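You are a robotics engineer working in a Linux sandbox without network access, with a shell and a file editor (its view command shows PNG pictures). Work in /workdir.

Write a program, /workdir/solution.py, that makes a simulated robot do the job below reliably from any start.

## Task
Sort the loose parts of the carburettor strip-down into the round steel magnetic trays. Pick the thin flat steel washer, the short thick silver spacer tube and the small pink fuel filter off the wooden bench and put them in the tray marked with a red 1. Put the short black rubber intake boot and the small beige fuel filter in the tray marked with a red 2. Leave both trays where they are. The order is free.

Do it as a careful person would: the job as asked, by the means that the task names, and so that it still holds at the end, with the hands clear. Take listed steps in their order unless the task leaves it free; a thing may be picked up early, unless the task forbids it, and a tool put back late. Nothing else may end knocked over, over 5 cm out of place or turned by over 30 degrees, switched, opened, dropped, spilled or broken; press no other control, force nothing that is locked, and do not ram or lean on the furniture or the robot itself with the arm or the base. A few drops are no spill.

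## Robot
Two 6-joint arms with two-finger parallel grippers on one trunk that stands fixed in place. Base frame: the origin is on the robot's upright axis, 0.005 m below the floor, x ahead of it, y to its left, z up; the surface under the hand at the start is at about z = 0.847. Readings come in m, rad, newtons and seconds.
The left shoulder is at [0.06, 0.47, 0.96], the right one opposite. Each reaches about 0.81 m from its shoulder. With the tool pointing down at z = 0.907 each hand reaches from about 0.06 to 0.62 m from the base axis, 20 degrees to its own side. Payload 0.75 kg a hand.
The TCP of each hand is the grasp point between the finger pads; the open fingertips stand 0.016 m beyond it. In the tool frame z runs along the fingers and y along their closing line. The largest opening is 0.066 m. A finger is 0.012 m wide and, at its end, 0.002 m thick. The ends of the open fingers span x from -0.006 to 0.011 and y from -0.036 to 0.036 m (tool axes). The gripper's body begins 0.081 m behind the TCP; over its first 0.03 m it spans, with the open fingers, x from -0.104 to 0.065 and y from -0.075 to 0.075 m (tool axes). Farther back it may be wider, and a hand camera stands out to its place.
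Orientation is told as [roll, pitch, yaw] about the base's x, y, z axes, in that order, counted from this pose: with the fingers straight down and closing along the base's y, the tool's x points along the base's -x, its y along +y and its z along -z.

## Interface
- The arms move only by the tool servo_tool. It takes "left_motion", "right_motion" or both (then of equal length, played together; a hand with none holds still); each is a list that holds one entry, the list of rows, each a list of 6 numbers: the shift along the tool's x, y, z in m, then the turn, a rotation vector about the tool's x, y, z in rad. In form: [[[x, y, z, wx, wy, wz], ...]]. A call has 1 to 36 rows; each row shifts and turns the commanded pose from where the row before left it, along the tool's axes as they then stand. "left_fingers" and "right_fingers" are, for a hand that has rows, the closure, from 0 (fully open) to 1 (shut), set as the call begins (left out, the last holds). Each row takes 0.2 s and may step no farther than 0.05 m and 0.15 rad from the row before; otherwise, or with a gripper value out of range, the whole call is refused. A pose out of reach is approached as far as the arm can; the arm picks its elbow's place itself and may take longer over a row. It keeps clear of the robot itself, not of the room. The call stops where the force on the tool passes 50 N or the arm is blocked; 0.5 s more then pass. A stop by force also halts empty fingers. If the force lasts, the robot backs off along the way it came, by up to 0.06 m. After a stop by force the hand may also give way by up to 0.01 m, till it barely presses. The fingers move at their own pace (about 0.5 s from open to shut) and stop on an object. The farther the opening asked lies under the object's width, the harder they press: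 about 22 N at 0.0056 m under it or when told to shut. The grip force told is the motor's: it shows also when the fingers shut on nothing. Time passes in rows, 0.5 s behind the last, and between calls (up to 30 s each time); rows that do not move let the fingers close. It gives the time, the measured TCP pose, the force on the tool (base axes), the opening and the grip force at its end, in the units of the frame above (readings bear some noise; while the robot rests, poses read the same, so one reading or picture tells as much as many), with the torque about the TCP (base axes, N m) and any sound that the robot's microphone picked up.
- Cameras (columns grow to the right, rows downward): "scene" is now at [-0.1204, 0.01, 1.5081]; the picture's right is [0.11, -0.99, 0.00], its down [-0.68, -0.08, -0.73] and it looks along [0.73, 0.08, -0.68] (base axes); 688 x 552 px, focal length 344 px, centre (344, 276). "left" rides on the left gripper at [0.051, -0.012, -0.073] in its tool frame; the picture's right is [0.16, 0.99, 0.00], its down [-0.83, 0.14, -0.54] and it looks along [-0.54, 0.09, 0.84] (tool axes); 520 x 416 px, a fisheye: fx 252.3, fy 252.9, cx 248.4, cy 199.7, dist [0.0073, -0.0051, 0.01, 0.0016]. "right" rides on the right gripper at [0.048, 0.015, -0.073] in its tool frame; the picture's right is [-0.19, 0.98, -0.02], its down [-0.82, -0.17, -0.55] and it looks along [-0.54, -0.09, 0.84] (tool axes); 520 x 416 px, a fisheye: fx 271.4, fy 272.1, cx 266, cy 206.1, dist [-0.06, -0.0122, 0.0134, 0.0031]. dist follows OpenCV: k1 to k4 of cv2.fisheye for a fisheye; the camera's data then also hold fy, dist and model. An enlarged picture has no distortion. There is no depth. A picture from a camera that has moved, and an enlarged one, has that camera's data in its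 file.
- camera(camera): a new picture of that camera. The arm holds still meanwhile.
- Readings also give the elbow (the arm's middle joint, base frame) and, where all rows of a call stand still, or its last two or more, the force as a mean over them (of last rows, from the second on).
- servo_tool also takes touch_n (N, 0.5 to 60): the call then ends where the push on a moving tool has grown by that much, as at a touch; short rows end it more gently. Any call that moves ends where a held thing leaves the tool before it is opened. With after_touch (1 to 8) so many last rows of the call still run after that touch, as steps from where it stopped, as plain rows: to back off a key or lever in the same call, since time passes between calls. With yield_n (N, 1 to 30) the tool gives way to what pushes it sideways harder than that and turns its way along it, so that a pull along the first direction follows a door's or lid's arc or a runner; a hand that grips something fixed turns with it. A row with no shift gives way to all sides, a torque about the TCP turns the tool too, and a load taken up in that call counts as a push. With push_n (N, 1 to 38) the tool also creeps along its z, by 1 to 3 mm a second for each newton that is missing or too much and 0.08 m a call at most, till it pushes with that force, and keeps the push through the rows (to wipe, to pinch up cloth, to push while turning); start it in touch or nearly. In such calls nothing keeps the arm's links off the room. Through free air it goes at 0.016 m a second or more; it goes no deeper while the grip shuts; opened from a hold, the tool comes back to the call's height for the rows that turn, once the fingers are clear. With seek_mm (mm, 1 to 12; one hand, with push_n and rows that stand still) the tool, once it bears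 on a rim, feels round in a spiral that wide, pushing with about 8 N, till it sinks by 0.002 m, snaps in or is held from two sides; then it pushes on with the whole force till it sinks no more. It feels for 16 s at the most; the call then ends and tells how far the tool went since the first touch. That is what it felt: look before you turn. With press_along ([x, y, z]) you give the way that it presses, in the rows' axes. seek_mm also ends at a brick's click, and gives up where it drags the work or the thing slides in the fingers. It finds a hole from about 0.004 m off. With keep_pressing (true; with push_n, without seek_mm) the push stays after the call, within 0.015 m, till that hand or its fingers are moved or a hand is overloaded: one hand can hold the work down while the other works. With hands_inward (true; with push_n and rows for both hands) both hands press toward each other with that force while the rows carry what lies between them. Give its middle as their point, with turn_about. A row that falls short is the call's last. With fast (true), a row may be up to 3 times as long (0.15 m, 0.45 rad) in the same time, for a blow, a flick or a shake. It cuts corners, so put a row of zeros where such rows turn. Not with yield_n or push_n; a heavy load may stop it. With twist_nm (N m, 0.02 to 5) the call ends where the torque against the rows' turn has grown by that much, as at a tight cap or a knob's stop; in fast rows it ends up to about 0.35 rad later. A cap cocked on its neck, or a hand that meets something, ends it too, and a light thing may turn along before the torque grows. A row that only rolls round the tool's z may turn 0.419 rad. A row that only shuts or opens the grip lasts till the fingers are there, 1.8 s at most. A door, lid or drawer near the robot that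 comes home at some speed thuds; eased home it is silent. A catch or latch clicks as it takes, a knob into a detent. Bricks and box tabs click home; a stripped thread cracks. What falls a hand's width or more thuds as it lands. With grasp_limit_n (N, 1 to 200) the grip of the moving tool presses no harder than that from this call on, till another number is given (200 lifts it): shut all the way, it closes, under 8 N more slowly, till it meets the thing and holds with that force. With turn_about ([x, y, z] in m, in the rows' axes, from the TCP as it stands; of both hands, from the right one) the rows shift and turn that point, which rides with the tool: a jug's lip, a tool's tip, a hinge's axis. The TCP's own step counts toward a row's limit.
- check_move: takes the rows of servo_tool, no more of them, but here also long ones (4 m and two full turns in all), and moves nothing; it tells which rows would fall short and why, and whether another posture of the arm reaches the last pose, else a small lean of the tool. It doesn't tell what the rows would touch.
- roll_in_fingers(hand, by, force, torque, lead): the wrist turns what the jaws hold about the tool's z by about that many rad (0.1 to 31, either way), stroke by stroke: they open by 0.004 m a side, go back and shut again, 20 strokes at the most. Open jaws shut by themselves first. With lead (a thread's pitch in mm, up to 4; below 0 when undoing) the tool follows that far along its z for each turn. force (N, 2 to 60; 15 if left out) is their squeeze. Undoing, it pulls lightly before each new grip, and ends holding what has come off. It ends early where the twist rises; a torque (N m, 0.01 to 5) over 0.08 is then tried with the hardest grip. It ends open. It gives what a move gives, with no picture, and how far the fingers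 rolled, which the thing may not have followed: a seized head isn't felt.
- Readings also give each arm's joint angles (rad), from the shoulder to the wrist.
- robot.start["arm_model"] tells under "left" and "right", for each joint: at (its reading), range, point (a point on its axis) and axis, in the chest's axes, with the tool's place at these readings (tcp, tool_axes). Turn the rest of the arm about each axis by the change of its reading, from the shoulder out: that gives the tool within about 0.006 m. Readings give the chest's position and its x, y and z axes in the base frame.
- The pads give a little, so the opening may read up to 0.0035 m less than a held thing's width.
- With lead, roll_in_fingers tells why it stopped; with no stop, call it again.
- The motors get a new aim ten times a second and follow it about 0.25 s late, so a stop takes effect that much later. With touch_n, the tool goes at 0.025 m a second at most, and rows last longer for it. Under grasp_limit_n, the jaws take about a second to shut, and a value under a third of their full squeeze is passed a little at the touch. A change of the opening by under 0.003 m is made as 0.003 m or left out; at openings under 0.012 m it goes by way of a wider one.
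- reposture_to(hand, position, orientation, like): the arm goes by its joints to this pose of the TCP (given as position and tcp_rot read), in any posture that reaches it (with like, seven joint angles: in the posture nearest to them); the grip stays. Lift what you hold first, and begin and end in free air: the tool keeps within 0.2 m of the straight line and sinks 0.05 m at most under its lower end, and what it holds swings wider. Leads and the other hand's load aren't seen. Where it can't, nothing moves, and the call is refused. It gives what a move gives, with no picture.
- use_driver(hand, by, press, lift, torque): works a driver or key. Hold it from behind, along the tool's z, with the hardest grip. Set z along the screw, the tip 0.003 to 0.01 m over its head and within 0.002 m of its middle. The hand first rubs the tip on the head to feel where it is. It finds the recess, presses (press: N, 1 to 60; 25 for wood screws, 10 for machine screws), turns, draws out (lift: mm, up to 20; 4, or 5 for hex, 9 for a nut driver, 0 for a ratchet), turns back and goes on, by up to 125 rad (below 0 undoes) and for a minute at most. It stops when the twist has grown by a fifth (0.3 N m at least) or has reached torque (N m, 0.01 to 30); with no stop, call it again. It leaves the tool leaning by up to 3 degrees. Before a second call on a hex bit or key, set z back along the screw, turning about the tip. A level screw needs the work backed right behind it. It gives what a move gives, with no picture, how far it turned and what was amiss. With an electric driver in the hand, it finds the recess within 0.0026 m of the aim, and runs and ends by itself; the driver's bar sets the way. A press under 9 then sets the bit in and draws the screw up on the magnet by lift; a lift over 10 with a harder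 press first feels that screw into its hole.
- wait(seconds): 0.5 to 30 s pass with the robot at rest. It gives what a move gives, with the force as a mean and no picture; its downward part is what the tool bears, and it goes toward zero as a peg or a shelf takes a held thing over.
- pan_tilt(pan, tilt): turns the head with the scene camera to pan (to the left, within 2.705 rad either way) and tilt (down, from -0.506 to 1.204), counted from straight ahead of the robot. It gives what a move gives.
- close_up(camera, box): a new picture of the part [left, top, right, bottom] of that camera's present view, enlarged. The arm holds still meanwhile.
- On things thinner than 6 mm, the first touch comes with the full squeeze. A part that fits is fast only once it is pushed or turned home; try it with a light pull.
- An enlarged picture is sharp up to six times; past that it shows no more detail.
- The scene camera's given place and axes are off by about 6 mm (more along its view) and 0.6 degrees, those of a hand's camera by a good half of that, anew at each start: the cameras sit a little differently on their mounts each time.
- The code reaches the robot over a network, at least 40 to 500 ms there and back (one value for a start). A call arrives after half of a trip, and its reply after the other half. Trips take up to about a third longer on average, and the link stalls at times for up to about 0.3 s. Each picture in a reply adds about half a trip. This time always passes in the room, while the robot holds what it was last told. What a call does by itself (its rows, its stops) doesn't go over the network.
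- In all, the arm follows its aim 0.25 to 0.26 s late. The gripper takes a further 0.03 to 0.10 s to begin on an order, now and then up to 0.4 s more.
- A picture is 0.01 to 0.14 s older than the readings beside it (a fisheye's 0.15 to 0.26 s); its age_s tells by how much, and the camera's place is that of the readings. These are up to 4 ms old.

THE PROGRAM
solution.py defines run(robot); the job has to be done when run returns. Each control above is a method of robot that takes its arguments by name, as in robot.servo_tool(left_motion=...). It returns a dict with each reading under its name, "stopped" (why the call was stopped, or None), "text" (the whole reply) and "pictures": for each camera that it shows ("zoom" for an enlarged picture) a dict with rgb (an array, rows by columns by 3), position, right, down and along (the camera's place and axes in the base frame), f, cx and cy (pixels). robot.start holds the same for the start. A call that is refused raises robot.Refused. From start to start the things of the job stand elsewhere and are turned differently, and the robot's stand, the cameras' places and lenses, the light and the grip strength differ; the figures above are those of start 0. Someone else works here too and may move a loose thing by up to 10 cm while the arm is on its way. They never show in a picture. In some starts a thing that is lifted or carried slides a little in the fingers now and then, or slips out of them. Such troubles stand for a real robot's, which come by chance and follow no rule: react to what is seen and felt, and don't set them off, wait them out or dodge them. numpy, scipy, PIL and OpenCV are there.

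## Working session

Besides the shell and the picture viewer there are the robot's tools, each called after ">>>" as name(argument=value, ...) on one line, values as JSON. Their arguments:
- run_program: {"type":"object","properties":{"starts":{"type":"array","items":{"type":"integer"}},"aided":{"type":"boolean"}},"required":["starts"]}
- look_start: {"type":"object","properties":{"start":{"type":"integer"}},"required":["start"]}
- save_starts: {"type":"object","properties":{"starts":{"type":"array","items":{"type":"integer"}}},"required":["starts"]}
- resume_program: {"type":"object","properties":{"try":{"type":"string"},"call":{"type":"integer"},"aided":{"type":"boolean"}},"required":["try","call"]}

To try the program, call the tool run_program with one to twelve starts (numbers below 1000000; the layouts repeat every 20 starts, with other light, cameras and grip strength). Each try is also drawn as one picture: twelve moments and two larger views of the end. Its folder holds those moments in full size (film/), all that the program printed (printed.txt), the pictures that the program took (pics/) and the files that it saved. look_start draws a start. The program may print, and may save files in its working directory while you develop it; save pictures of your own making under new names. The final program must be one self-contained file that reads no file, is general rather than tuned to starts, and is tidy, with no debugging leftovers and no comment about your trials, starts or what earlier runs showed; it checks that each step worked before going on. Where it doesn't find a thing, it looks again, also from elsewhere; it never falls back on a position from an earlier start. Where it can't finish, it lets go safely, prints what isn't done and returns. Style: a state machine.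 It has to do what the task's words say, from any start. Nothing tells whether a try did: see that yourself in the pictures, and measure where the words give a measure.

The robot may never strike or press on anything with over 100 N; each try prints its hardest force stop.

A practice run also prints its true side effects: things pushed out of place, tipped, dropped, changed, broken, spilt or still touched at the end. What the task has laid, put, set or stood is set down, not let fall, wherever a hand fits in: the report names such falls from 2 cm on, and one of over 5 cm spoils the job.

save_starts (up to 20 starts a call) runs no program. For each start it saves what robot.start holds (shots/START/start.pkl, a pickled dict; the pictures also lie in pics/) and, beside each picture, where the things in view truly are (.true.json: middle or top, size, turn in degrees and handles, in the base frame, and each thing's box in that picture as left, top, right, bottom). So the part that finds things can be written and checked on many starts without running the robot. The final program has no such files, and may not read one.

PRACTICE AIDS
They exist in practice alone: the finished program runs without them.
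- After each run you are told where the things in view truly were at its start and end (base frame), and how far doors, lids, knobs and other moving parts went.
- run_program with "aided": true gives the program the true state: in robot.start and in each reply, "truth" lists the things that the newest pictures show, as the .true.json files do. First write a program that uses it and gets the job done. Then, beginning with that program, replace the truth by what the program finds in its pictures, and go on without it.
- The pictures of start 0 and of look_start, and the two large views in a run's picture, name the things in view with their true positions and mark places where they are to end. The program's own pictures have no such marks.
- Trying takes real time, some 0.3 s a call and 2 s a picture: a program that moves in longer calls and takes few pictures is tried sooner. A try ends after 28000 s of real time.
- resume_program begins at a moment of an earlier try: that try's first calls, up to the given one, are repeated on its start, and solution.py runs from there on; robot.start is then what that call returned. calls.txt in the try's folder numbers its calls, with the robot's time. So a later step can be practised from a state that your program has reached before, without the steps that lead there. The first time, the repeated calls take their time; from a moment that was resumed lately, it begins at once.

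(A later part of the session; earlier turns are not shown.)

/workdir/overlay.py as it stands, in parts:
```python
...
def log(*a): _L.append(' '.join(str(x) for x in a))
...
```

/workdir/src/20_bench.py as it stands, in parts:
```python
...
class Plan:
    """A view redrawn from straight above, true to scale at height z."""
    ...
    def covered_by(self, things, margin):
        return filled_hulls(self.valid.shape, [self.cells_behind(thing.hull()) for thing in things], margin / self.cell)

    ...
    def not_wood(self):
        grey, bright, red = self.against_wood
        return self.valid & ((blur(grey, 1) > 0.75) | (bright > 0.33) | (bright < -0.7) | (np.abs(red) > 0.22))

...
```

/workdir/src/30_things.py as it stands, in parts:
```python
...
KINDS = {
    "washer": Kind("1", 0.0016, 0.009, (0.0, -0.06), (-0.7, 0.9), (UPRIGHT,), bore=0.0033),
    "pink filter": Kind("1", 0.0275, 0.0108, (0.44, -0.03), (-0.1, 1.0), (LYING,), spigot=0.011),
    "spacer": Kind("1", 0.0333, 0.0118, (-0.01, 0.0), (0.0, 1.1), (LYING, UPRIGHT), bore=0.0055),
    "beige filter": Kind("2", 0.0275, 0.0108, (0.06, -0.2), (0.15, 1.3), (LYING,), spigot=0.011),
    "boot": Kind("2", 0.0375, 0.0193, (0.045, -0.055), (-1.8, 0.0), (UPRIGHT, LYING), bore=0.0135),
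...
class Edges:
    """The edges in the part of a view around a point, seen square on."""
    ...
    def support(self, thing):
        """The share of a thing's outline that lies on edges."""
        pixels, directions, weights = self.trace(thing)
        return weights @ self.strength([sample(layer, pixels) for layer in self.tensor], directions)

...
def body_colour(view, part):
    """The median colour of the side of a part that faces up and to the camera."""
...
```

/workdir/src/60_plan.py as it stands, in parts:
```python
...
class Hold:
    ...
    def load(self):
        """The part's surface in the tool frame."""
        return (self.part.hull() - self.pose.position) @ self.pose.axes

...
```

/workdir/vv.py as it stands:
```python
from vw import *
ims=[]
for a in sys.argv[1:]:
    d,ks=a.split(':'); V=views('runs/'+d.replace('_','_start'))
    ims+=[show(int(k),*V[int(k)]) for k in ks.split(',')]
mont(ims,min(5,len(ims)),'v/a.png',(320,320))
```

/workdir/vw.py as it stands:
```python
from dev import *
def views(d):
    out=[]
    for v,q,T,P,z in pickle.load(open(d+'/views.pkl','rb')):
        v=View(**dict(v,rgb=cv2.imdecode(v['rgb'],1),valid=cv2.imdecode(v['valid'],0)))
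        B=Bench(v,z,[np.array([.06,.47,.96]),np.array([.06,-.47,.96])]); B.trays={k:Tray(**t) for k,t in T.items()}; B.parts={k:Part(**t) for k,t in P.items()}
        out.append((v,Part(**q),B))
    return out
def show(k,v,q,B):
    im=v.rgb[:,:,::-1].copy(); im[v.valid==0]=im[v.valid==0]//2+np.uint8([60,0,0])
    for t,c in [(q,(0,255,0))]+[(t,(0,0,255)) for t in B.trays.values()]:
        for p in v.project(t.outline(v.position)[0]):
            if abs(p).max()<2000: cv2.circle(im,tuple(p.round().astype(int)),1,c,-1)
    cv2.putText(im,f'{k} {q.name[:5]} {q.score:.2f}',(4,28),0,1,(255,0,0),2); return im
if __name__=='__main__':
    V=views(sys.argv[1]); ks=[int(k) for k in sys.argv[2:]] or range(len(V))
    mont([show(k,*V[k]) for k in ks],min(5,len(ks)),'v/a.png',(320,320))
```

```bash
cd /workdir; d=$(ls -d runs/*012*10*); echo $d; ls $d; grep -n -A14 "choose -> APPROACH . washer" $d/log.txt | cut -c1-190 | head -120
```

```text
runs/012_start10
calls.txt
film
film.png
log.txt
pics
printed.txt
scene1.pkl
scene2.pkl
scene3.pkl
solution.py
views.pkl
4:== choose -> APPROACH l washer p0 tw-60 r0.580 w17+4 c16.6
5-  travel True [1.3 1.  3.6][-0.1 -0.5 -0.4] lag[1.3 1.  3.6] F[-23.6, 18.3, -6.7]
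6-  cal left [-2.  -1.1  7. ] 0.93
7-  loc [ 0.9  5.9 -4.5][ 0.9  1.2 -0.4] wrist [ 6.9 -0.3 -4.6]
8-  confirm 0 washer True 0.86 [-0.9 -0.1]
9-== approach -> GRASP l washer p0 tw-60 r0.580 w17+4 c11.7
10-  travel True [ -8.6   2.  -17.3][ 1.6  0.6 -0.3] lag[  1.    2.  -17.3] F[25.8, -19.4, 3.8]
11-  settle True [-0.2 -0.6 -0.3][-0.4 -0.3  0.1] lag[ -0.    0.1 -20. ] F[29.9, -24.8, 2.9]
12-  loc [ 1.3 -0.6 -1. ][0.1 0.1 0.1] wrist [ 0.8 -1.6 -1. ]
13-  confirm 1 washer True 0.84 [ 0.2 -0. ]
14-  lower 86.4 [-1.6 -0.2 -5.9][ 0.   0.2 -0.2] lag[ -1.   -1.4 -15.7] F[-0.3, -0.7, -5.0]
15-  bear [ 0.7  0.8 -0.8][-0.6 -0.5 -0.1] lag[ -0.3  -0.6 -15.7] F[23.1, -18.2, 8.7]
16-  rescale 0.988 z0.869 wash@0.506,0.106 pink@0.455,0.220 spac@0.444,0.152 beig@0.575,-0.248 boot@0.276,-0.212
17-!!   holding False 92.9 0.0 25.8
18-  rise False True lag [-0.4  1.5 -7.8]
--
21:== choose -> APPROACH l washer p0 tw-60 r0.577 w17+4 c11.3
22-  travel True [ -0.7  -0.2 -29.5][ 2.8  1.7 -0.2] lag[ -0.7  -0.2 -29.5] F[30.5, -22.9, 5.0]
23-  loc [-1.   0.4  0.7][ 0.  -0.1  0. ] wrist [-0.4  1.2  0.7]
24-  confirm 2 washer True 0.53 [ 1.  -0.2]
25-== approach -> GRASP l washer p0 tw-60 r0.578 w17+4 c15.9
26-  travel True [-10.8   1.2  -8.1][ 0.8  0.5 -0. ] lag[-1.   1.3 -8.1] F[1.6, -0.1, 3.7]
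27-  settle True [ 0.1 -0.7 -1.7][0.1 0.1 0.2] lag[-1.4  0.8 -9.6] F[9.5, -8.4, 7.0]
28-  loc [ 0.5  0.1 -0.1][-0.2  0.1 -0. ] wrist [-0.1 -0.3 -0.1]
29-  confirm 3 washer True 0.84 [-0.2 -0.1]
30-  lower 115.8 [-1.7  0.1 -4.2][0.2 0.3 0.1] lag[ -3.    0.9 -13.8] F[23.3, -18.8, 8.6]
31-  bear [-0.1  0.1  0.1][0. 0. 0.] lag[ -3.1   0.9 -13.8] F[23.4, -20.0, 8.5]
32-  rise False True lag [  0.1   0.8 -13.1]
33-== grasp -> CARRY opening 0.0166
34-   text 127.8 stopped in row 4 (left hand): the held thing left the tool; the commanded pose is now the measured one
35-!! stop 127.8 stopped in row 4 (left hand): the held thing left the tool; the commanded p [-15.3, 14.7, -6.8]
--
45:== choose -> APPROACH l washer p0 tw-75 r0.566 w17+8 c6.3
46-  travel True [-1.6  1.  -7.5][ 0.8  0.2 -0.2] lag[-1.6  1.  -7.5] F[-26.4, 18.2, -8.4]
47-  loc [-0.   0.1  0. ][0.  0.1 0. ] wrist [-0.1 -0.1  0. ]
48-  confirm 4 washer True 0.88 [-0.7 -0. ]
49-== approach -> GRASP l washer p0 tw-75 r0.565 w17+8 c6.2
50-  travel True [-1.6  1.2 -8.3][0.9 0.4 0.1] lag[-1.6  1.2 -8.3] F[-19.7, 17.5, -4.7]
51-  settle True [ 0.3 -1.5  0.3][ 0.  -0.1 -0.3] lag[ -2.8  -0.5 -30.5] F[2.1, -1.5, -6.0]
52-  loc [0.7 0.2 0.7][-0.1 -0.1  0.1] wrist [0.6 0.  0.7]
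53-  confirm 5 washer True 0.85 [ 0.1 -0.1]
54-  lower 183.0 [-1.  -1.1  0.5][ 0.1 -0.1 -0.3] lag[ -3.8  -1.6 -30. ] F[25.4, -22.4, 0.8]
55-  bear [-0.4  0.3 -3.4][-1.1 -0.3  0. ] lag[ -4.2  -1.3 -30. ] F[19.1, -16.0, 8.4]
56-!!   holding False 192.7 0.0 4.1
57-  rise False True lag [ -1.3   0.8 -11.8]
58-== grasp -> CHOOSE opening 0.033
59-!! grasp washe -> CHOOSE
60:== choose -> APPROACH l washer p5 tw-76 r0.561 w17+8 c5.5
61-  travel True [ -1.7   0.1 -23.8][ 2.3  0.6 -0.1] lag[ -1.7   0.1 -23.8] F[23.9, -18.3, 4.8]
62-  loc [-0.6 -0.4 -0.9][0.1 0.  0. ] wrist [-0.4 -0.2 -0.9]
63-  confirm 6 washer True 0.89 [-0.  -0.1]
64-== approach -> GRASP l washer p5 tw-76 r0.561 w17+8 c5.6
65-  travel True [-1.7  1.8 -7.9][ 1.1  0.3 -0.1] lag[-1.7  1.8 -7.9] F[-3.8, 2.2, 3.6]
66-  settle True [-0.3 -0.3  2. ][-0.2 -0.1  0. ] lag[ -0.   -1.3 -23.9] F[16.6, -14.8, 0.2]
67-  loc [ 0.7 -0.1 -0.5][0.  0.  0.1] wrist [ 0.5 -0.6 -0.5]
68-  confirm 7 washer True 0.87 [0.  0.1]
69-  lower 218.5 [-2.7 -0.1  0.6][0.2 0.2 0.3] lag[ -2.8  -1.4 -23.3] F[20.5, -16.9, 2.1]
70-  bear [ 0.2  0.5 -4.8][-0.7 -0.2 -0. ] lag[ -2.6  -0.8 -23.3] F[17.7, -14.3, 9.4]
71-!!   holding False 228.6 0.0 0.0
72-  rise False True lag [ -1.5   0.2 -17.5]
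73-== grasp -> CHOOSE opening 0.033
74-!! grasp washe -> CHOOSE
75:== choose -> APPROACH l washer p5 tw-76 r0.561 w17+8 c5.5
76-  travel True [ 0.8 -0.8 -7.1][ 0.5  0.1 -0.1] lag[ 0.8 -0.8 -7.1] F[0.0, -0.6, 2.0]
77-  loc [-0.4  0.1  0.5][ 0.1 -0.  -0.1] wrist [-0.   0.3  0.5]
78-  confirm 8 washer True 0.89 [-3.2  1.5]
79-== approach -> GRASP l washer p5 tw-77 r0.557 w17+8 c5.5
80-  travel True [-1.8  1.9 -7.1][ 1.2  0.2 -0.1] lag[-1.8  1.9 -7.1] F[-23.4, 19.7, -7.1]
81-  settle True [0.1 1.1 1.3][ 0.1 -0.2  0.3] lag[ -2.8   0.1 -31.7] F[17.6, -15.0, -1.0]
82-  loc [0.5 0.1 0.8][-0.2 -0.1  0.1] wrist [-0.1  0.4  0.7]
83-  confirm 9 washer True 0.87 [0.  0.1]
84-  lower 253.4 [-1.3  0.4  0.8][-0.5 -0.2  0. ] lag[ -3.1   2.4 -20.5] F[12.1, -7.8, 0.3]
85-  bear [ 0.7  0.1 -3.5][-0.7 -0.1  0.1] lag[ -2.4   2.6 -20.5] F[-0.5, 0.8, 5.3]
86-  rise False True lag [ -1.2   1.3 -19.3]
87-== grasp -> CARRY opening 0.0156
88-  travel True [ -1.2   1.  -25.9][ 0.2  3.  -0. ] lag[ -1.2   1.  -25.9] F[12.3, -22.6, 1.7]
89-  loc [ 0.  -0.2 -0.8][-0.2  0.2 -0.1] wrist [-0.6 -0.9 -0.7]
```

```bash
cd /workdir; cat > wl.py <<'E'
import sys,glob,re
for d in sorted(sum([glob.glob(f'runs/{a}_start*') for a in sys.argv[1:]],[])):
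    try: L=open(d+'/log.txt').read().split('\n')
    except: continue
    on=False
    for l in L:
        if l.startswith('== approach -> GRASP') and 'washer' in l: on=True; s=d[5:].replace('_start','_')+' '+' '.join(l.split()[4:9])
        elif on and l.startswith('  lower'): s+=' | L'+re.sub(r'\s+',' ',l[l.index('['):l.index(' lag')])+' Fz'+l.split(',')[-1]
        elif on and l.startswith('  bear'): s+=' B'+re.sub(r'\s+',' ',l[l.index('['):l.index(' lag')])+' Fz'+l.split(',')[-1]
        elif on and l.startswith('  level'): s+=' V'+re.sub(r'\s+',' ',l[l.index('['):l.index(' lag')])+' Fz'+l.split(',')[-1]
        elif on and l.startswith('  rescale'): s+=' rs'+l.split()[1]
        elif on and l.startswith('== grasp'): on=False; print(('OK  ' if 'CARRY' in l else 'MISS'),s.replace('washer ','').replace('[ ','['),l.split()[-1])
E
python3 wl.py 008 009 010 011 012
```

```text
OK   008_0 l p10 tw-0 r0.545 | L[-0.7 -0.8 -1.6][0.2 -0.1 0.2] Fz 2.7] B[0.1 0. -0.5][-0. 0. -0.2] Fz 8.3] 0.0151
OK   009_0 l p10 tw-0 r0.543 | L[-1.2 0.2 -2. ][-0.2 0.2 -0.4] Fz 0.5] B[0.8 -0.2 -0.5][0. -0.1 0.1] Fz 6.1] 0.0151
OK   009_1 l p5 tw0 r0.480 | L[0.8 -0.6 4. ][0. -0. -0.1] Fz 23.0] B[-1.4 1.1 0.1][0. 0.6 0.4] Fz 8.9] 0.0153
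OK   009_2 l p0 tw0 r0.432 | L[0.7 -0.3 0.9][-0.1 -0.1 0.1] Fz 6.7] B[0.2 0.2 -2.2][0. 0.1 0.1] Fz 6.0] 0.018
OK   009_3 l p0 tw0 r0.303 | L[0.2 0.6 -0.3][-0.2 0.3 -0. ] Fz 6.6] B[-0.5 -0.2 -1. ][-0. -0.1 -0. ] Fz 8.7] 0.0158
MISS 011_1 l p5 tw-0 r0.478 | L[0.8 -1.7 0.7][0.2 0.1 0.1] Fz 5.8] B[0.3 0.2 -0.7][-0. 0. -0.1] Fz 6.8] rs0.93 0.034
OK   011_1 l p5 tw-0 r0.455 | L[-0.9 -0.3 -0.9][-0.1 0.3 -0.2] Fz 5.3] B[1. -0.4 -3.4][-0.1 -0.2 0. ] Fz 7.4] 0.0153
OK   011_4 r p0 tw-0 r0.509 | L[0. -0.5 0.9][-0. 0.3 0.1] Fz 5.8] B[0.7 -0.2 -6. ][-0. -0.1 0. ] Fz 10.4] rs0.975 0.0179
OK   011_5 l p0 tw0 r0.424 | L[-0.8 -0.2 -0.3][-0.1 0. 0.3] Fz 7.1] B[1.3 -0.1 -8.8][-0. -0.1 0. ] Fz 12.1] rs1.009 0.0181
OK   011_6 l p5 tw-0 r0.440 | L[0.5 0.5 -0.1][-0. 0.2 0.2] Fz 6.3] B[0.4 0. -11.4][-0. -0.1 -0.1] Fz 8.4] rs1.03 0.0169
MISS 012_10 l p0 tw-60 r0.580 | L[-1.6 -0.2 -5.9][0. 0.2 -0.2] Fz -5.0] B[0.7 0.8 -0.8][-0.6 -0.5 -0.1] Fz 8.7] rs0.988 0.025
OK   012_10 l p0 tw-60 r0.578 | L[-1.7 0.1 -4.2][0.2 0.3 0.1] Fz 8.6] B[-0.1 0.1 0.1][0. 0. 0.] Fz 8.5] 0.0166
MISS 012_10 l p0 tw-75 r0.565 | L[-1. -1.1 0.5][0.1 -0.1 -0.3] Fz 0.8] B[-0.4 0.3 -3.4][-1.1 -0.3 0. ] Fz 8.4] 0.033
MISS 012_10 l p5 tw-76 r0.561 | L[-2.7 -0.1 0.6][0.2 0.2 0.3] Fz 2.1] B[0.2 0.5 -4.8][-0.7 -0.2 -0. ] Fz 9.4] 0.033
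OK   012_10 l p5 tw-77 r0.557 | L[-1.3 0.4 0.8][-0.5 -0.2 0. ] Fz 0.3] B[0.7 0.1 -3.5][-0.7 -0.1 0.1] Fz 5.3] 0.0156
OK   012_11 l p5 tw0 r0.510 | L[-0.4 0.3 0.4][0.1 -0.3 -0.3] Fz 5.2] B[-0.3 0. -5.8][-0.1 -0.9 0.1] Fz 11.9] rs0.977 0.0176
MISS 012_12 l p25 tw0 r0.523 | L[-1.6 -0.2 0.1][0.3 -0.1 -0.1] Fz -3.5] B[0.5 0.7 -11.2][-0.3 -1.5 -0. ] Fz 7.2] rs1.035 0.035
OK   012_12 l p25 tw0 r0.553 | L[-0.3 0.4 -4.1][-0.2 0. -0.1] Fz 13.1] B[-0.1 0.1 0. ][0.1 -0.3 0. ] Fz 8.3] 0.0167
OK   012_13 l p0 tw0 r0.395 | L[0.2 -0.7 0.6][-0.3 -0.1 0.1] Fz 7.5] B[-0.1 -0. -8.8][0.1 -0.2 -0.1] Fz 10.1] rs1.001 0.0182
OK   012_7 l p0 tw30 r0.286 | L[0.6 -1.1 -0.9][0.1 0.2 0.3] Fz 6.8] B[0.1 0.6 -6.8][0. -0. 0.1] Fz 9.2] rs0.997 0.0151
OK   012_8 l p5 tw0 r0.416 | L[1.4 -0.7 0.1][0.1 -0.3 -0.1] Fz 4.3] B[-0.6 0. -9.8][0.1 0.1 0. ] Fz 6.3] rs1.015 0.0172
OK   012_9 l p5 tw-0 r0.380 | L[0.5 -0.6 -0.1][-0. 0.4 0.1] Fz 7.3] B[0.1 0. -4.7][0. -0.1 0.1] Fz 8.7] rs0.97 0.0156
```

```bash
cd /workdir; cat > t24.py <<'E'
from vw import *
from multiprocessing import Pool
def comp(B,view,part):
    around = Plan(view, part.xy, 0.06, part.base, 0.0012)
    own = around.covered_by([part], 0)
    if not (own&around.valid).any(): return None
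    shade, *tint = body_colour(view, part)
    shade-=np.median(around.colour[around.valid, 0])
    known = [*B.trays.values(), *(o for o in B.parts.values() if o.name != part.name)]
    foreign = around.not_wood() & ~around.covered_by(known, 0.004)
    attached = ndimage.binary_propagation(own, mask=own | foreign) & ~around.covered_by([part], 0.004)
    sup=Edges(view,part.centre,.05,.0005).support(part)
    return sup,tint[0],tint[1],shade,min(1,3*attached.sum()/own.sum()),part.score
def job(d):
    out=[]
    try: V=views(d)
    except Exception as e: return out
    for k,(v,q,B) in enumerate(V):
        if abs(q.base-B.z)<1e-6:
            c=comp(B,v,q)
            if c: out.append((q.name,d[5:].replace('_start','_'),k,v.position[2]-B.z,c))
    return out
R=sum(Pool(8).map(job,sorted(glob.glob('runs/01[1-9]_start*'))),[])
for n in KINDS:
    A=np.array([r[4] for r in R if r[0]==n]); print(n,len(A),'kind',KINDS[n].tint,KINDS[n].shades)
    print(np.round(np.percentile(A,[0,10,50,90,100],axis=0),2))
    for r in R:
        if r[0]==n and r[4][-1]<.55: print('   ',r[1],r[2],round(r[3],2),np.round(r[4],2))
E
nproc; python3 t24.py; cat t18.py
```

```text
2
washer 44 kind (0.0, -0.06) (-0.7, 0.9)
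[[ 0.35 -0.01 -0.14 -0.36  0.    0.22]
 [ 0.44  0.01 -0.11 -0.32  0.    0.39]
 [ 0.84  0.02 -0.09 -0.01  0.    0.83]
 [ 0.9   0.03 -0.02  0.36  0.    0.89]
 [ 0.92  0.04  0.01  0.61  1.    0.9 ]]
    011_1 38 0.2 [ 0.67 -0.01  0.01  0.05  1.    0.39]
    011_1 41 0.16 [0.35 0.   0.   0.24 0.   0.33]
    011_1 51 0.16 [ 0.43  0.04 -0.14 -0.27  0.69  0.22]
    011_1 58 0.21 [ 0.41  0.01 -0.02  0.6   0.    0.39]
    011_1 59 0.2 [ 0.64 -0.01  0.01  0.04  1.    0.36]
    011_1 72 0.16 [ 0.44  0.04 -0.13 -0.33  0.    0.42]
    011_1 78 0.21 [ 0.38  0.02 -0.05  0.61  0.    0.4 ]
    011_1 79 0.2 [ 0.66 -0.01  0.01  0.06  1.    0.39]
    012_10 2 0.14 [ 0.55  0.03 -0.1   0.12  0.    0.53]
    012_12 38 0.11 [ 0.39  0.02 -0.03 -0.03  0.    0.39]
    012_12 43 0.11 [ 0.51  0.01 -0.03 -0.13  0.    0.54]
pink filter 22 kind (0.44, -0.03) (-0.1, 1.0)
[[ 0.62  0.41 -0.11 -0.07  0.    0.58]
 [ 0.64  0.43 -0.1   0.01  0.    0.6 ]
 [ 0.71  0.5  -0.03  0.21  0.    0.7 ]
 [ 0.78  0.54  0.01  0.39  0.    0.77]
 [ 0.79  0.58  0.03  0.48  0.    0.79]]
spacer 39 kind (-0.01, 0.0) (0.0, 1.1)
[[ 0.37 -0.03 -0.02 -0.22  0.    0.13]
 [ 0.48 -0.03 -0.01 -0.14  0.    0.36]
 [ 0.69 -0.01  0.    0.24  0.    0.7 ]
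 [ 0.83  0.02  0.01  0.41  0.    0.83]
 [ 0.84  0.03  0.02  0.62  1.    0.84]]
    011_1 34 0.16 [ 0.49  0.    0.01 -0.14  0.    0.36]
    011_1 36 0.16 [ 0.49  0.02 -0.01 -0.06  0.    0.45]
    011_1 37 0.21 [ 0.66 -0.02  0.01  0.29  1.    0.41]
    011_1 48 0.16 [ 0.49  0.03 -0.01 -0.12  0.    0.39]
    011_1 49 0.16 [ 0.48  0.02 -0.01 -0.22  0.    0.13]
    011_1 54 0.16 [ 0.49  0.   -0.01 -0.18  0.    0.26]
    011_1 55 0.16 [ 0.5   0.03 -0.02 -0.14  0.    0.35]
    011_1 57 0.21 [ 0.66 -0.03  0.    0.31  1.    0.42]
    011_1 65 0.16 [ 0.37  0.01 -0.01 -0.    0.    0.39]
    011_1 69 0.16 [ 0.49  0.    0.01 -0.13  0.    0.37]
    011_1 70 0.16 [ 0.47  0.02 -0.01 -0.07  0.    0.45]
    011_1 74 0.16 [ 0.44  0.03 -0.01  0.01  0.    0.43]
    011_1 76 0.16 [ 0.48  0.01 -0.01 -0.15  0.    0.33]
    011_1 77 0.22 [ 0.64 -0.02  0.01  0.31  1.    0.39]
    011_1 87 0.18 [0.43 0.02 0.01 0.44 0.   0.42]
beige filter 56 kind (0.06, -0.2) (0.15, 1.3)
[[ 0.45  0.   -0.34 -0.03  0.    0.27]
 [ 0.5   0.05 -0.26 -0.01  0.    0.39]
 [ 0.65  0.08 -0.22  0.29  0.    0.62]
 [ 0.76  0.09 -0.19  0.51  0.    0.75]
 [ 0.82  0.1  -0.17  0.67  0.05  0.82]]
    012_11 19 0.1 [ 0.65  0.06 -0.24  0.    0.    0.49]
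    012_12 18 0.06 [ 0.48  0.08 -0.19 -0.03  0.    0.27]
    012_12 20 0.06 [ 0.45  0.08 -0.19  0.01  0.    0.35]
    012_12 22 0.06 [ 0.51  0.08 -0.19 -0.02  0.    0.31]
    012_12 24 0.06 [ 0.51  0.08 -0.19 -0.01  0.    0.33]
    012_12 25 0.09 [ 0.51  0.08 -0.21  0.24  0.    0.51]
    012_12 26 0.06 [ 0.5   0.07 -0.19  0.02  0.    0.39]
    012_12 27 0.09 [ 0.51  0.08 -0.21  0.28  0.    0.51]
    012_12 28 0.06 [ 0.49  0.08 -0.19  0.03  0.    0.4 ]
    012_12 29 0.09 [ 0.51  0.08 -0.21  0.28  0.    0.5 ]
    012_12 30 0.06 [ 0.48  0.08 -0.18  0.04  0.    0.41]
    012_12 31 0.09 [ 0.52  0.08 -0.21  0.29  0.    0.53]
    012_12 32 0.06 [ 0.5   0.08 -0.19 -0.02  0.    0.31]
    012_9 16 0.09 [ 0.63  0.07 -0.24 -0.02  0.    0.41]
    012_9 18 0.09 [ 0.63  0.06 -0.23 -0.01  0.    0.45]
    012_9 20 0.09 [ 0.63  0.07 -0.24 -0.01  0.    0.46]
    012_9 22 0.09 [ 0.62  0.06 -0.24 -0.    0.    0.46]
    012_9 24 0.09 [ 0.65  0.06 -0.24 -0.02  0.    0.44]
    012_9 26 0.09 [ 0.62  0.06 -0.24 -0.03  0.    0.44]
    012_9 28 0.09 [ 0.63  0.06 -0.23 -0.01  0.    0.45]
    012_9 30 0.09 [ 0.63  0.06 -0.24 -0.01  0.    0.48]
boot 22 kind (0.045, -0.055) (-1.8, 0.0)
[[ 0.66  0.03 -0.15 -0.55  0.    0.66]
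 [ 0.72  0.04 -0.11 -0.55  0.    0.7 ]
 [ 0.76  0.05 -0.09 -0.35  0.    0.77]
 [ 0.82  0.06 -0.07 -0.23  0.01  0.81]
 [ 0.82  0.07 -0.06  0.01  0.01  0.82]]
from dev import *
ims=[]
for d in (sys.argv[1:] or DIRS):
    D=load(d); v=D['view']; T=true_parts(D); z=D['h']; t0=time.time()
    B=Bench(v,z,[np.array([.06,.47,.96]),np.array([.06,-.47,.96])]); B.note_scene(v); o=D['name']+f' {time.time()-t0:.1f}s '+''.join(sorted(B.trays))
    plan=B.clutter.plan
    for n in KINDS:
        C=list(B.candidates_on_wood(plan,n))
        ok=[n in T and distance(c.xy,T[n]['centre'])<.035 for c in C]
        g=best_of(c for c,k in zip(C,ok) if k); b=best_of(c for c,k in zip(C,ok) if not k)
        t=best_of(p for k in TRAYS if k in B.trays for p in B.candidates_in(B.trays[k],v,n))
        o+=f' | {n[:4]} '+(f'{g.score:.2f}#{C.index(g)//len(KINDS[n].stances)}' if g else 'MISS')+(f' {b.score:.2f}' if b else '')+(f' t{t.score:.2f}' if t else '')
        for b in (b,t):
          if b and b.score>.38: ims.append(draw(v,b,txt=f"{D['name']} {n[:5]} {b.score:.2f}"))
    print(o)
mont(ims,10,'v/a.png',(150,150))
```

```bash
cd /workdir; python3 vv.py 012_12:38,43,18,25 011_1:34,37,38,41,58,72; cp v/a.png v/b.png; python3 t18.py
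```

```text
0 7.0s 1234 | wash 0.68#4 0.33 t0.33 | pink 0.58#0 t0.07 | spac 0.62#0 0.23 t0.37 | beig 0.77#0 0.20 t0.23 | boot 0.78#0 0.40 t0.35
1 5.8s 1234 | wash 0.80#0 0.36 t0.34 | pink 0.62#0 t0.09 | spac 0.73#0 0.28 t0.39 | beig 0.68#0 0.29 t0.26 | boot 0.80#0 0.38 t0.31
2 4.6s 12 | wash 0.70#1 0.31 t0.41 | pink 0.62#0 t0.06 | spac 0.62#0 0.04 t0.44 | beig 0.65#0 0.23 t0.25 | boot 0.73#0 0.33 t0.31
4 5.1s 12 | wash 0.81#1 0.32 t0.36 | pink 0.75#0 t0.06 | spac 0.73#0 0.34 t0.43 | beig 0.59#0 0.33 t0.25 | boot 0.78#0 0.09 t0.27
5 4.8s 12 | wash 0.80#0 0.36 t0.38 | pink 0.78#0 t0.10 | spac 0.74#0 0.17 t0.35 | beig 0.80#0 0.08 t0.27 | boot 0.78#0 0.29 t0.36
6 6.0s 12 | wash 0.79#0 0.36 t0.38 | pink 0.69#0 -0.03 t0.06 | spac 0.65#0 0.24 t0.33 | beig 0.78#0 0.27 t0.23 | boot 0.77#1 0.36 t0.32
7 4.8s 34 | wash MISS 0.34 | pink 0.68#0 | spac 0.82#0 0.21 | beig 0.70#0 0.33 | boot 0.82#0 0.43
8 5.9s 12 | wash 0.84#0 0.33 t0.37 | pink 0.64#0 t0.08 | spac 0.75#0 0.23 t0.36 | beig 0.79#0 0.37 t0.25 | boot 0.77#1 0.37 t0.35
9 5.9s 1234 | wash 0.81#2 0.42 t0.32 | pink 0.66#0 t0.05 | spac 0.68#1 0.25 t0.34 | beig 0.76#0 0.25 t0.21 | boot 0.79#0 0.39 t0.30
10 6.6s 1234 | wash 0.82#2 0.34 t0.27 | pink 0.81#0 t0.07 | spac 0.79#1 0.23 t0.39 | beig 0.69#0 0.35 t0.24 | boot 0.76#0 0.37 t0.36
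11 5.7s 12 | wash 0.80#1 0.36 t0.37 | pink 0.58#0 t0.04 | spac 0.64#0 0.24 t0.35 | beig 0.56#0 0.39 t0.34 | boot 0.77#1 0.23 t0.32
12 5.8s 12 | wash 0.73#0 0.37 t0.36 | pink 0.55#0 t0.04 | spac 0.66#0 0.24 t0.32 | beig 0.61#0 0.25 t0.21 | boot 0.81#1 0.37 t0.32
13 7.1s 12 | wash 0.86#0 0.40 t0.32 | pink 0.47#0 t0.04 | spac 0.75#0 0.08 t0.34 | beig 0.77#0 0.26 t0.20 | boot 0.75#1 0.38 t0.26
14 6.5s 1234 | wash 0.69#11 0.37 t0.31 | pink 0.58#0 t0.10 | spac 0.58#3 0.29 t0.39 | beig 0.78#0 0.27 t0.26 | boot 0.82#0 0.42 t0.37
16 7.6s 1 | wash 0.70#0 0.40 t0.23 | pink 0.66#0 t0.04 | spac 0.65#0 0.27 t0.28 | beig MISS 0.29 t0.22 | boot MISS 0.33 t0.26
17 6.3s 123 | wash 0.78#0 0.35 t0.36 | pink 0.67#0 t0.06 | spac 0.78#0 0.29 t0.38 | beig 0.76#0 0.32 t0.31 | boot 0.77#0 0.40 t0.33
```

View /workdir/v/b.png

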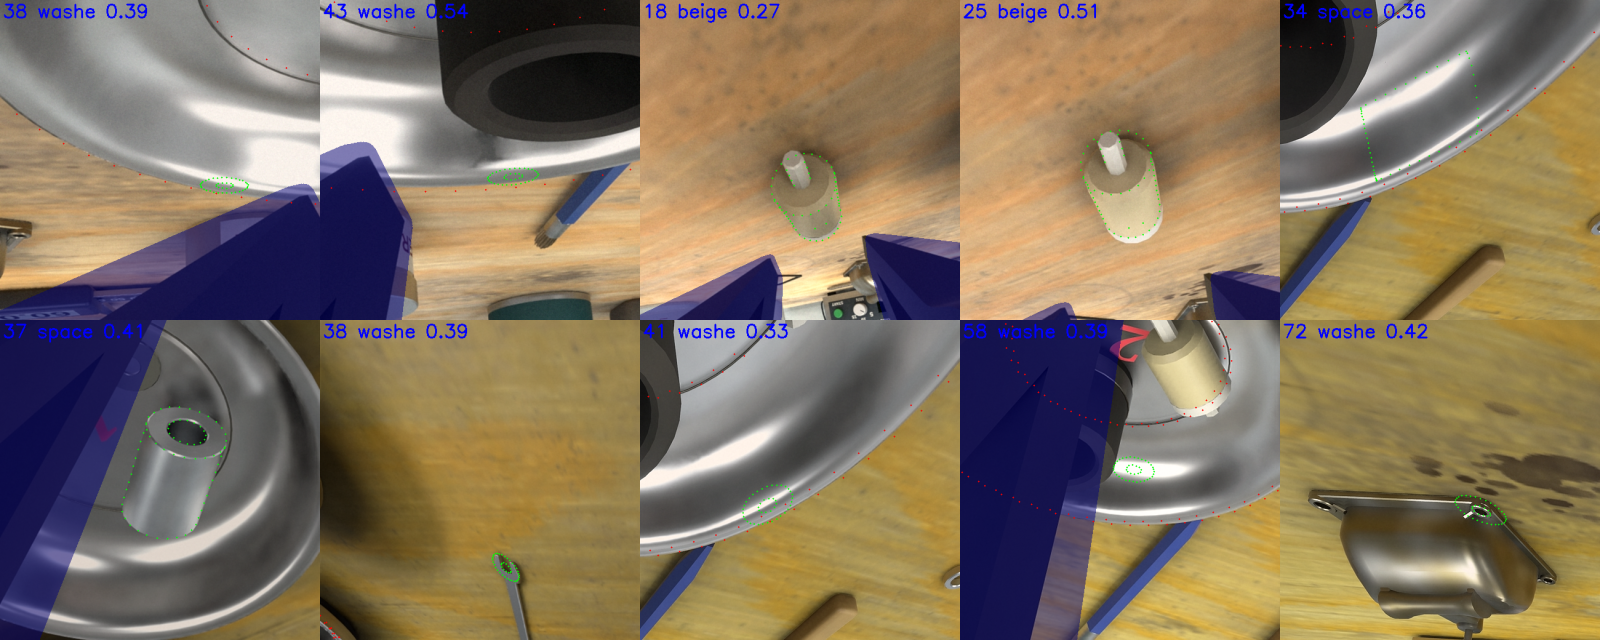

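```bash
cd /workdir; for f in t19 t20 t22; do echo "## $f"; cat $f.py; done; grep -E "^==|^!!" runs/012_start11/log.txt | cut -c1-200
```

```text
## t19
from dev import *
ims=[]
for d in [x for x in DIRS if x.split('start')[-1] in ('0','6','10','12','13','14')]:
    D=prep(load(d)); v=D['view']; T=true_parts(D); z=D['h']; t0=time.time()
    c=np.mean([t['centre'][:2] for t in T.values()],0)+.06*heading(bearing(v.axes[2]))
    plan=Plan(v,c,.375,z,.0015)
    grey,bright,red=plan.against_wood()
    g=np.linalg.norm(np.gradient(plan.colour,axis=(0,1)),axis=(0,3))
    im=plan.rgb[:,:,::-1].copy()
    im[(blur(grey,1)>.75)]=(255,0,0); im[bright>.33]=(255,255,255); im[bright<-.7]=(0,0,0); im[abs(red)>.22]=(0,0,255); im[g>.085]=(0,255,0); im[~plan.valid]=60
    ims.append(im.transpose(1,0,2)[::-1,::-1])
mont(ims,3,'v/a.png')
## t20
from dev import *
ims=[]
for d in ('runs/005_start2','runs/007_start14'):
    D=load(d); v=D['view']; T=true_parts(D); z=D['h']
    B=Bench(v,z,[np.array([.06,.47,.96]),np.array([.06,-.47,.96])]); B.note_scene(v)
    p=fit_part(v,Part('boot',np.array(T['boot']['centre'][:2]),z,True,size=B.size),.03); a=Plan(v,p.xy,.06,z,.0012)
    print(p.score,B.rate(v,p,.01).score,body_colour(v,p),np.percentile(a.colour[a.valid,0],[25,50,75]))
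    im=B.clutter.plan.rgb[:,:,::-1].copy(); h=B.clutter.height; im[h>0]=cv2.applyColorMap(np.uint8(h*1270),cv2.COLORMAP_JET)[h>0]
    ims.append(im.transpose(1,0,2)[::-1,::-1])
mont(ims,2,'v/a.png',(750,750))
## t22
from dev import *
v=scene('runs/011_start1',2); z=.848
T=find_trays(v,v.position[:2]+.7*heading(bearing(v.axes[2])),.7,z)
ims=[]
for t in T:
    print(t,read_digit(v,t)); ims.append(draw(v,t,.09))
im=v.rgb[:,:,::-1].copy(); im[v.valid==0]//=2
mont(ims+[im[:1400]],5,'v/a.png',(320,320))
== survey -> MEASURE 
== measure -> CHOOSE z0.963 s1.11 12 wash0.81@0.578,0.383 pink0.58@0.616,0.309 spac0.65@0.670,0.413 boot0.78@0.378,0.022
== choose -> APPROACH l washer p5 tw0 r0.510 w20+8 c1.0
== approach -> GRASP l washer p5 tw0 r0.510 w20+8 c0.3
== grasp -> CARRY opening 0.0176
== carry -> RELEASE l washer p5 tw0 r0.390 w20+3 c0.0 opening 0.0176
== release -> CHECK 
== check -> CHOOSE 0.54 moved 1 off 19
== choose -> APPROACH l pink filter p20 tw31 r0.496 w23+8 c1.4
== approach -> GRASP l pink filter p20 tw31 r0.502 w24+8 c1.6
== grasp -> CARRY opening 0.0227
== carry -> RELEASE l pink filter p15 tw-36 r0.392 w24+3 c0.8 opening 0.0227
== release -> CHECK 
== check -> CHOOSE 0.62 moved 4 off 17
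== choose -> APPROACH l spacer p25 tw-50 r0.526 w26+8 c4.9
== approach -> GRASP l spacer p25 tw-51 r0.528 w26+8 c4.9
== grasp -> CARRY opening 0.0248
== carry -> RELEASE l spacer p20 tw-14 r0.351 w26+3 c2.4 opening 0.0248
== release -> CHECK 
== check -> CHOOSE 0.58 moved 6 off 31
== choose -> APPROACH l boot p50 tw0 r0.390 w42+8 c12.0
== approach -> GRASP l boot p50 tw-0 r0.389 w42+8 c11.7
== grasp -> CARRY opening 0.0322
== carry -> RELEASE l boot p50 tw-2 r0.560 w42+3 c8.4 opening 0.0322
== release -> CHECK 
== check -> CHOOSE 0.74 moved 4 off 22
== choose -> SURVEY 
== survey -> CHOOSE z0.969 s1.08 12 wash0.51@0.369,0.209 pink0.66@0.391,0.202 spac0.74@0.356,0.182 boot0.76@0.625,0.029 beig0.53@0.501,-0.179
== choose -> APPROACH r beige filter p25 tw-89 r0.519 w23+8 c6.6
== approach -> GRASP r beige filter p25 tw-90 r0.521 w24+8 c6.7
== grasp -> CARRY opening 0.0227
== carry -> RELEASE r beige filter p25 tw1 r0.502 w24+3 c9.2 opening 0.0227
== release -> CHOOSE 
!! release beige -> CHOOSE
== choose -> APPROACH l beige filter p50 tw3 r0.560 w54+8 c22.9
== approach -> GRASP l beige filter p50 tw1 r0.549 w55+8 c21.6
== grasp -> CARRY opening 0.0535
== carry -> RELEASE l beige filter p50 tw-0 r0.544 w55+3 c76.7 opening 0.0535
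== release -> CHECK 
== check -> CHOOSE 0.56 moved 24 off 42
== choose -> SURVEY 
== survey -> CHOOSE z0.969 s1.08 12 wash0.51@0.369,0.209 pink0.65@0.391,0.202 spac0.75@0.356,0.182 boot0.71@0.624,0.029 beig0.62@0.589,0.043
== choose -> FINISH 
== finish -> DONE 
```

View /workdir/runs/012_start11/film.png

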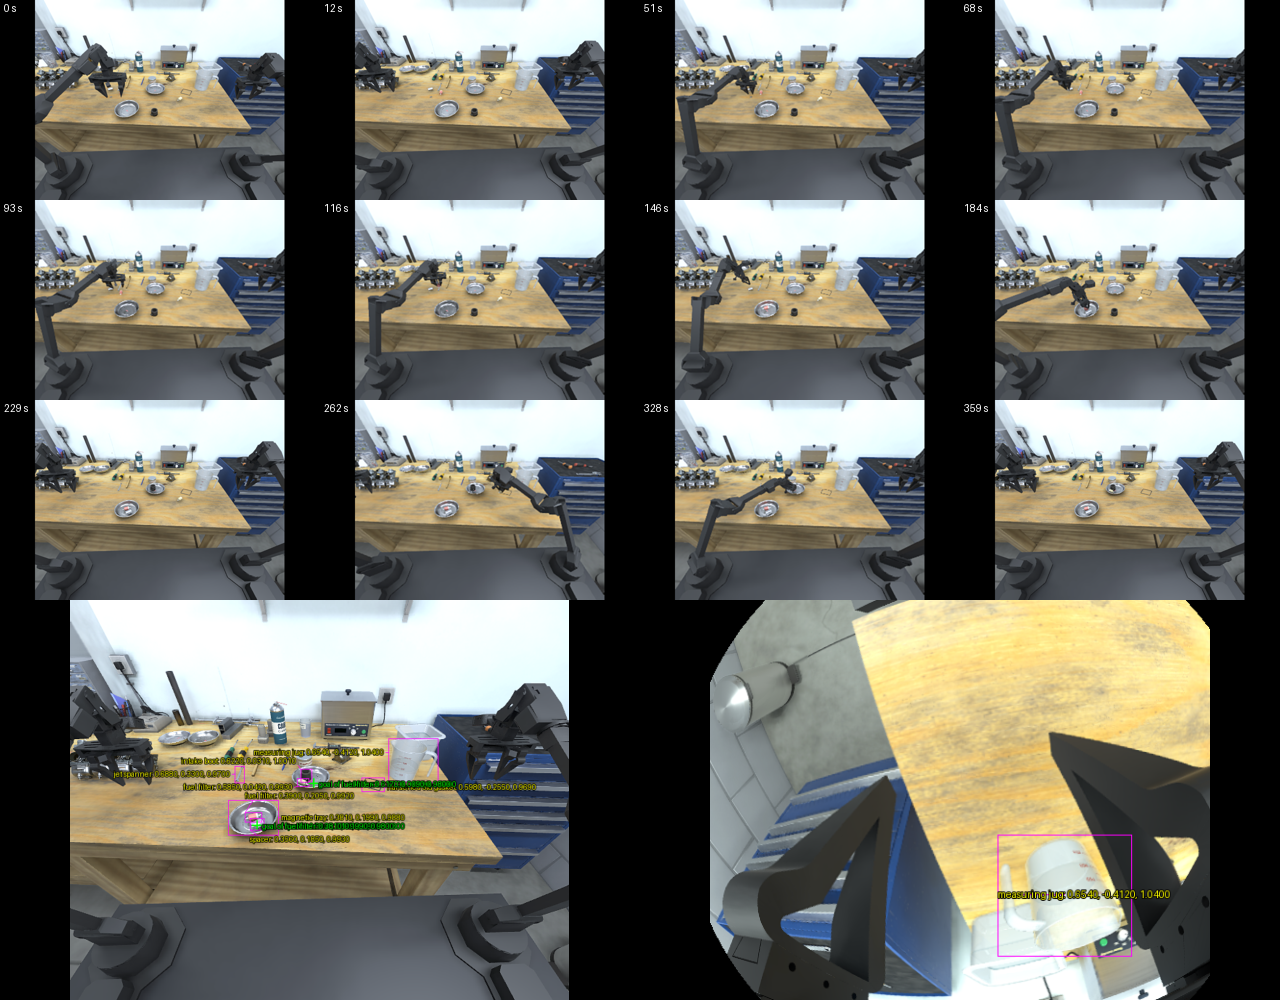

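```bash
cd /workdir; ls shots/11 shots/11/pics; python3 - <<'E'
import json,glob
for s in (11,0):
    for f in glob.glob(f'shots/{s}/pics/*scene*.true.json'):
        J=json.load(open(f))
        for t in (J if isinstance(J,list) else J.get('things',J)):
            if 'goal' in t['name'] or 'tray' in t['name']: print(s,t)
E
```

```text
shots/11:
pics
start.pkl

shots/11/pics:
000_left.json
000_left.png
000_left.true.json
000_right.json
000_right.png
000_right.true.json
000_scene.json
000_scene.png
000_scene.true.json
11 {'name': 'magnetic tray 1', 'top': [0.381, 0.199, 0.98], 'size': [0.086, 0.086], 'yaw': 155.0}
11 {'name': 'magnetic tray 2', 'top': [0.617, 0.009, 0.98], 'size': [0.086, 0.086], 'yaw': -116.0}
11 {'name': 'magnetic tray', 'centre': [0.381, 0.199, 0.988], 'size': [0.161, 0.157, 0.04], 'yaw': 155.0, 'tilt': 0, 'foot_top_z': [0.968, 1.008], 'box': [218, 276, 287, 324]}
11 {'name': 'magnetic tray', 'centre': [0.617, 0.009, 0.986], 'size': [0.161, 0.157, 0.036], 'yaw': -116.0, 'tilt': 0, 'foot_top_z': [0.968, 1.003], 'box': [306, 229, 358, 260]}
0 {'name': 'magnetic tray 1', 'top': [0.464, 0.071, 0.858], 'size': [0.075, 0.075], 'yaw': -95.0}
0 {'name': 'magnetic tray 2', 'top': [0.582, -0.176, 0.858], 'size': [0.075, 0.075], 'yaw': 85.0}
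0 {'name': 'magnetic tray', 'centre': [0.464, 0.071, 0.865], 'size': [0.14, 0.136, 0.035], 'yaw': -95.0, 'tilt': 0, 'foot_top_z': [0.847, 0.882], 'box': [317, 276, 372, 317]}
0 {'name': 'magnetic tray', 'centre': [0.582, -0.176, 0.863], 'size': [0.14, 0.136, 0.031], 'yaw': 85.0, 'tilt': 0, 'foot_top_z': [0.847, 0.878], 'box': [415, 259, 456, 291]}
```

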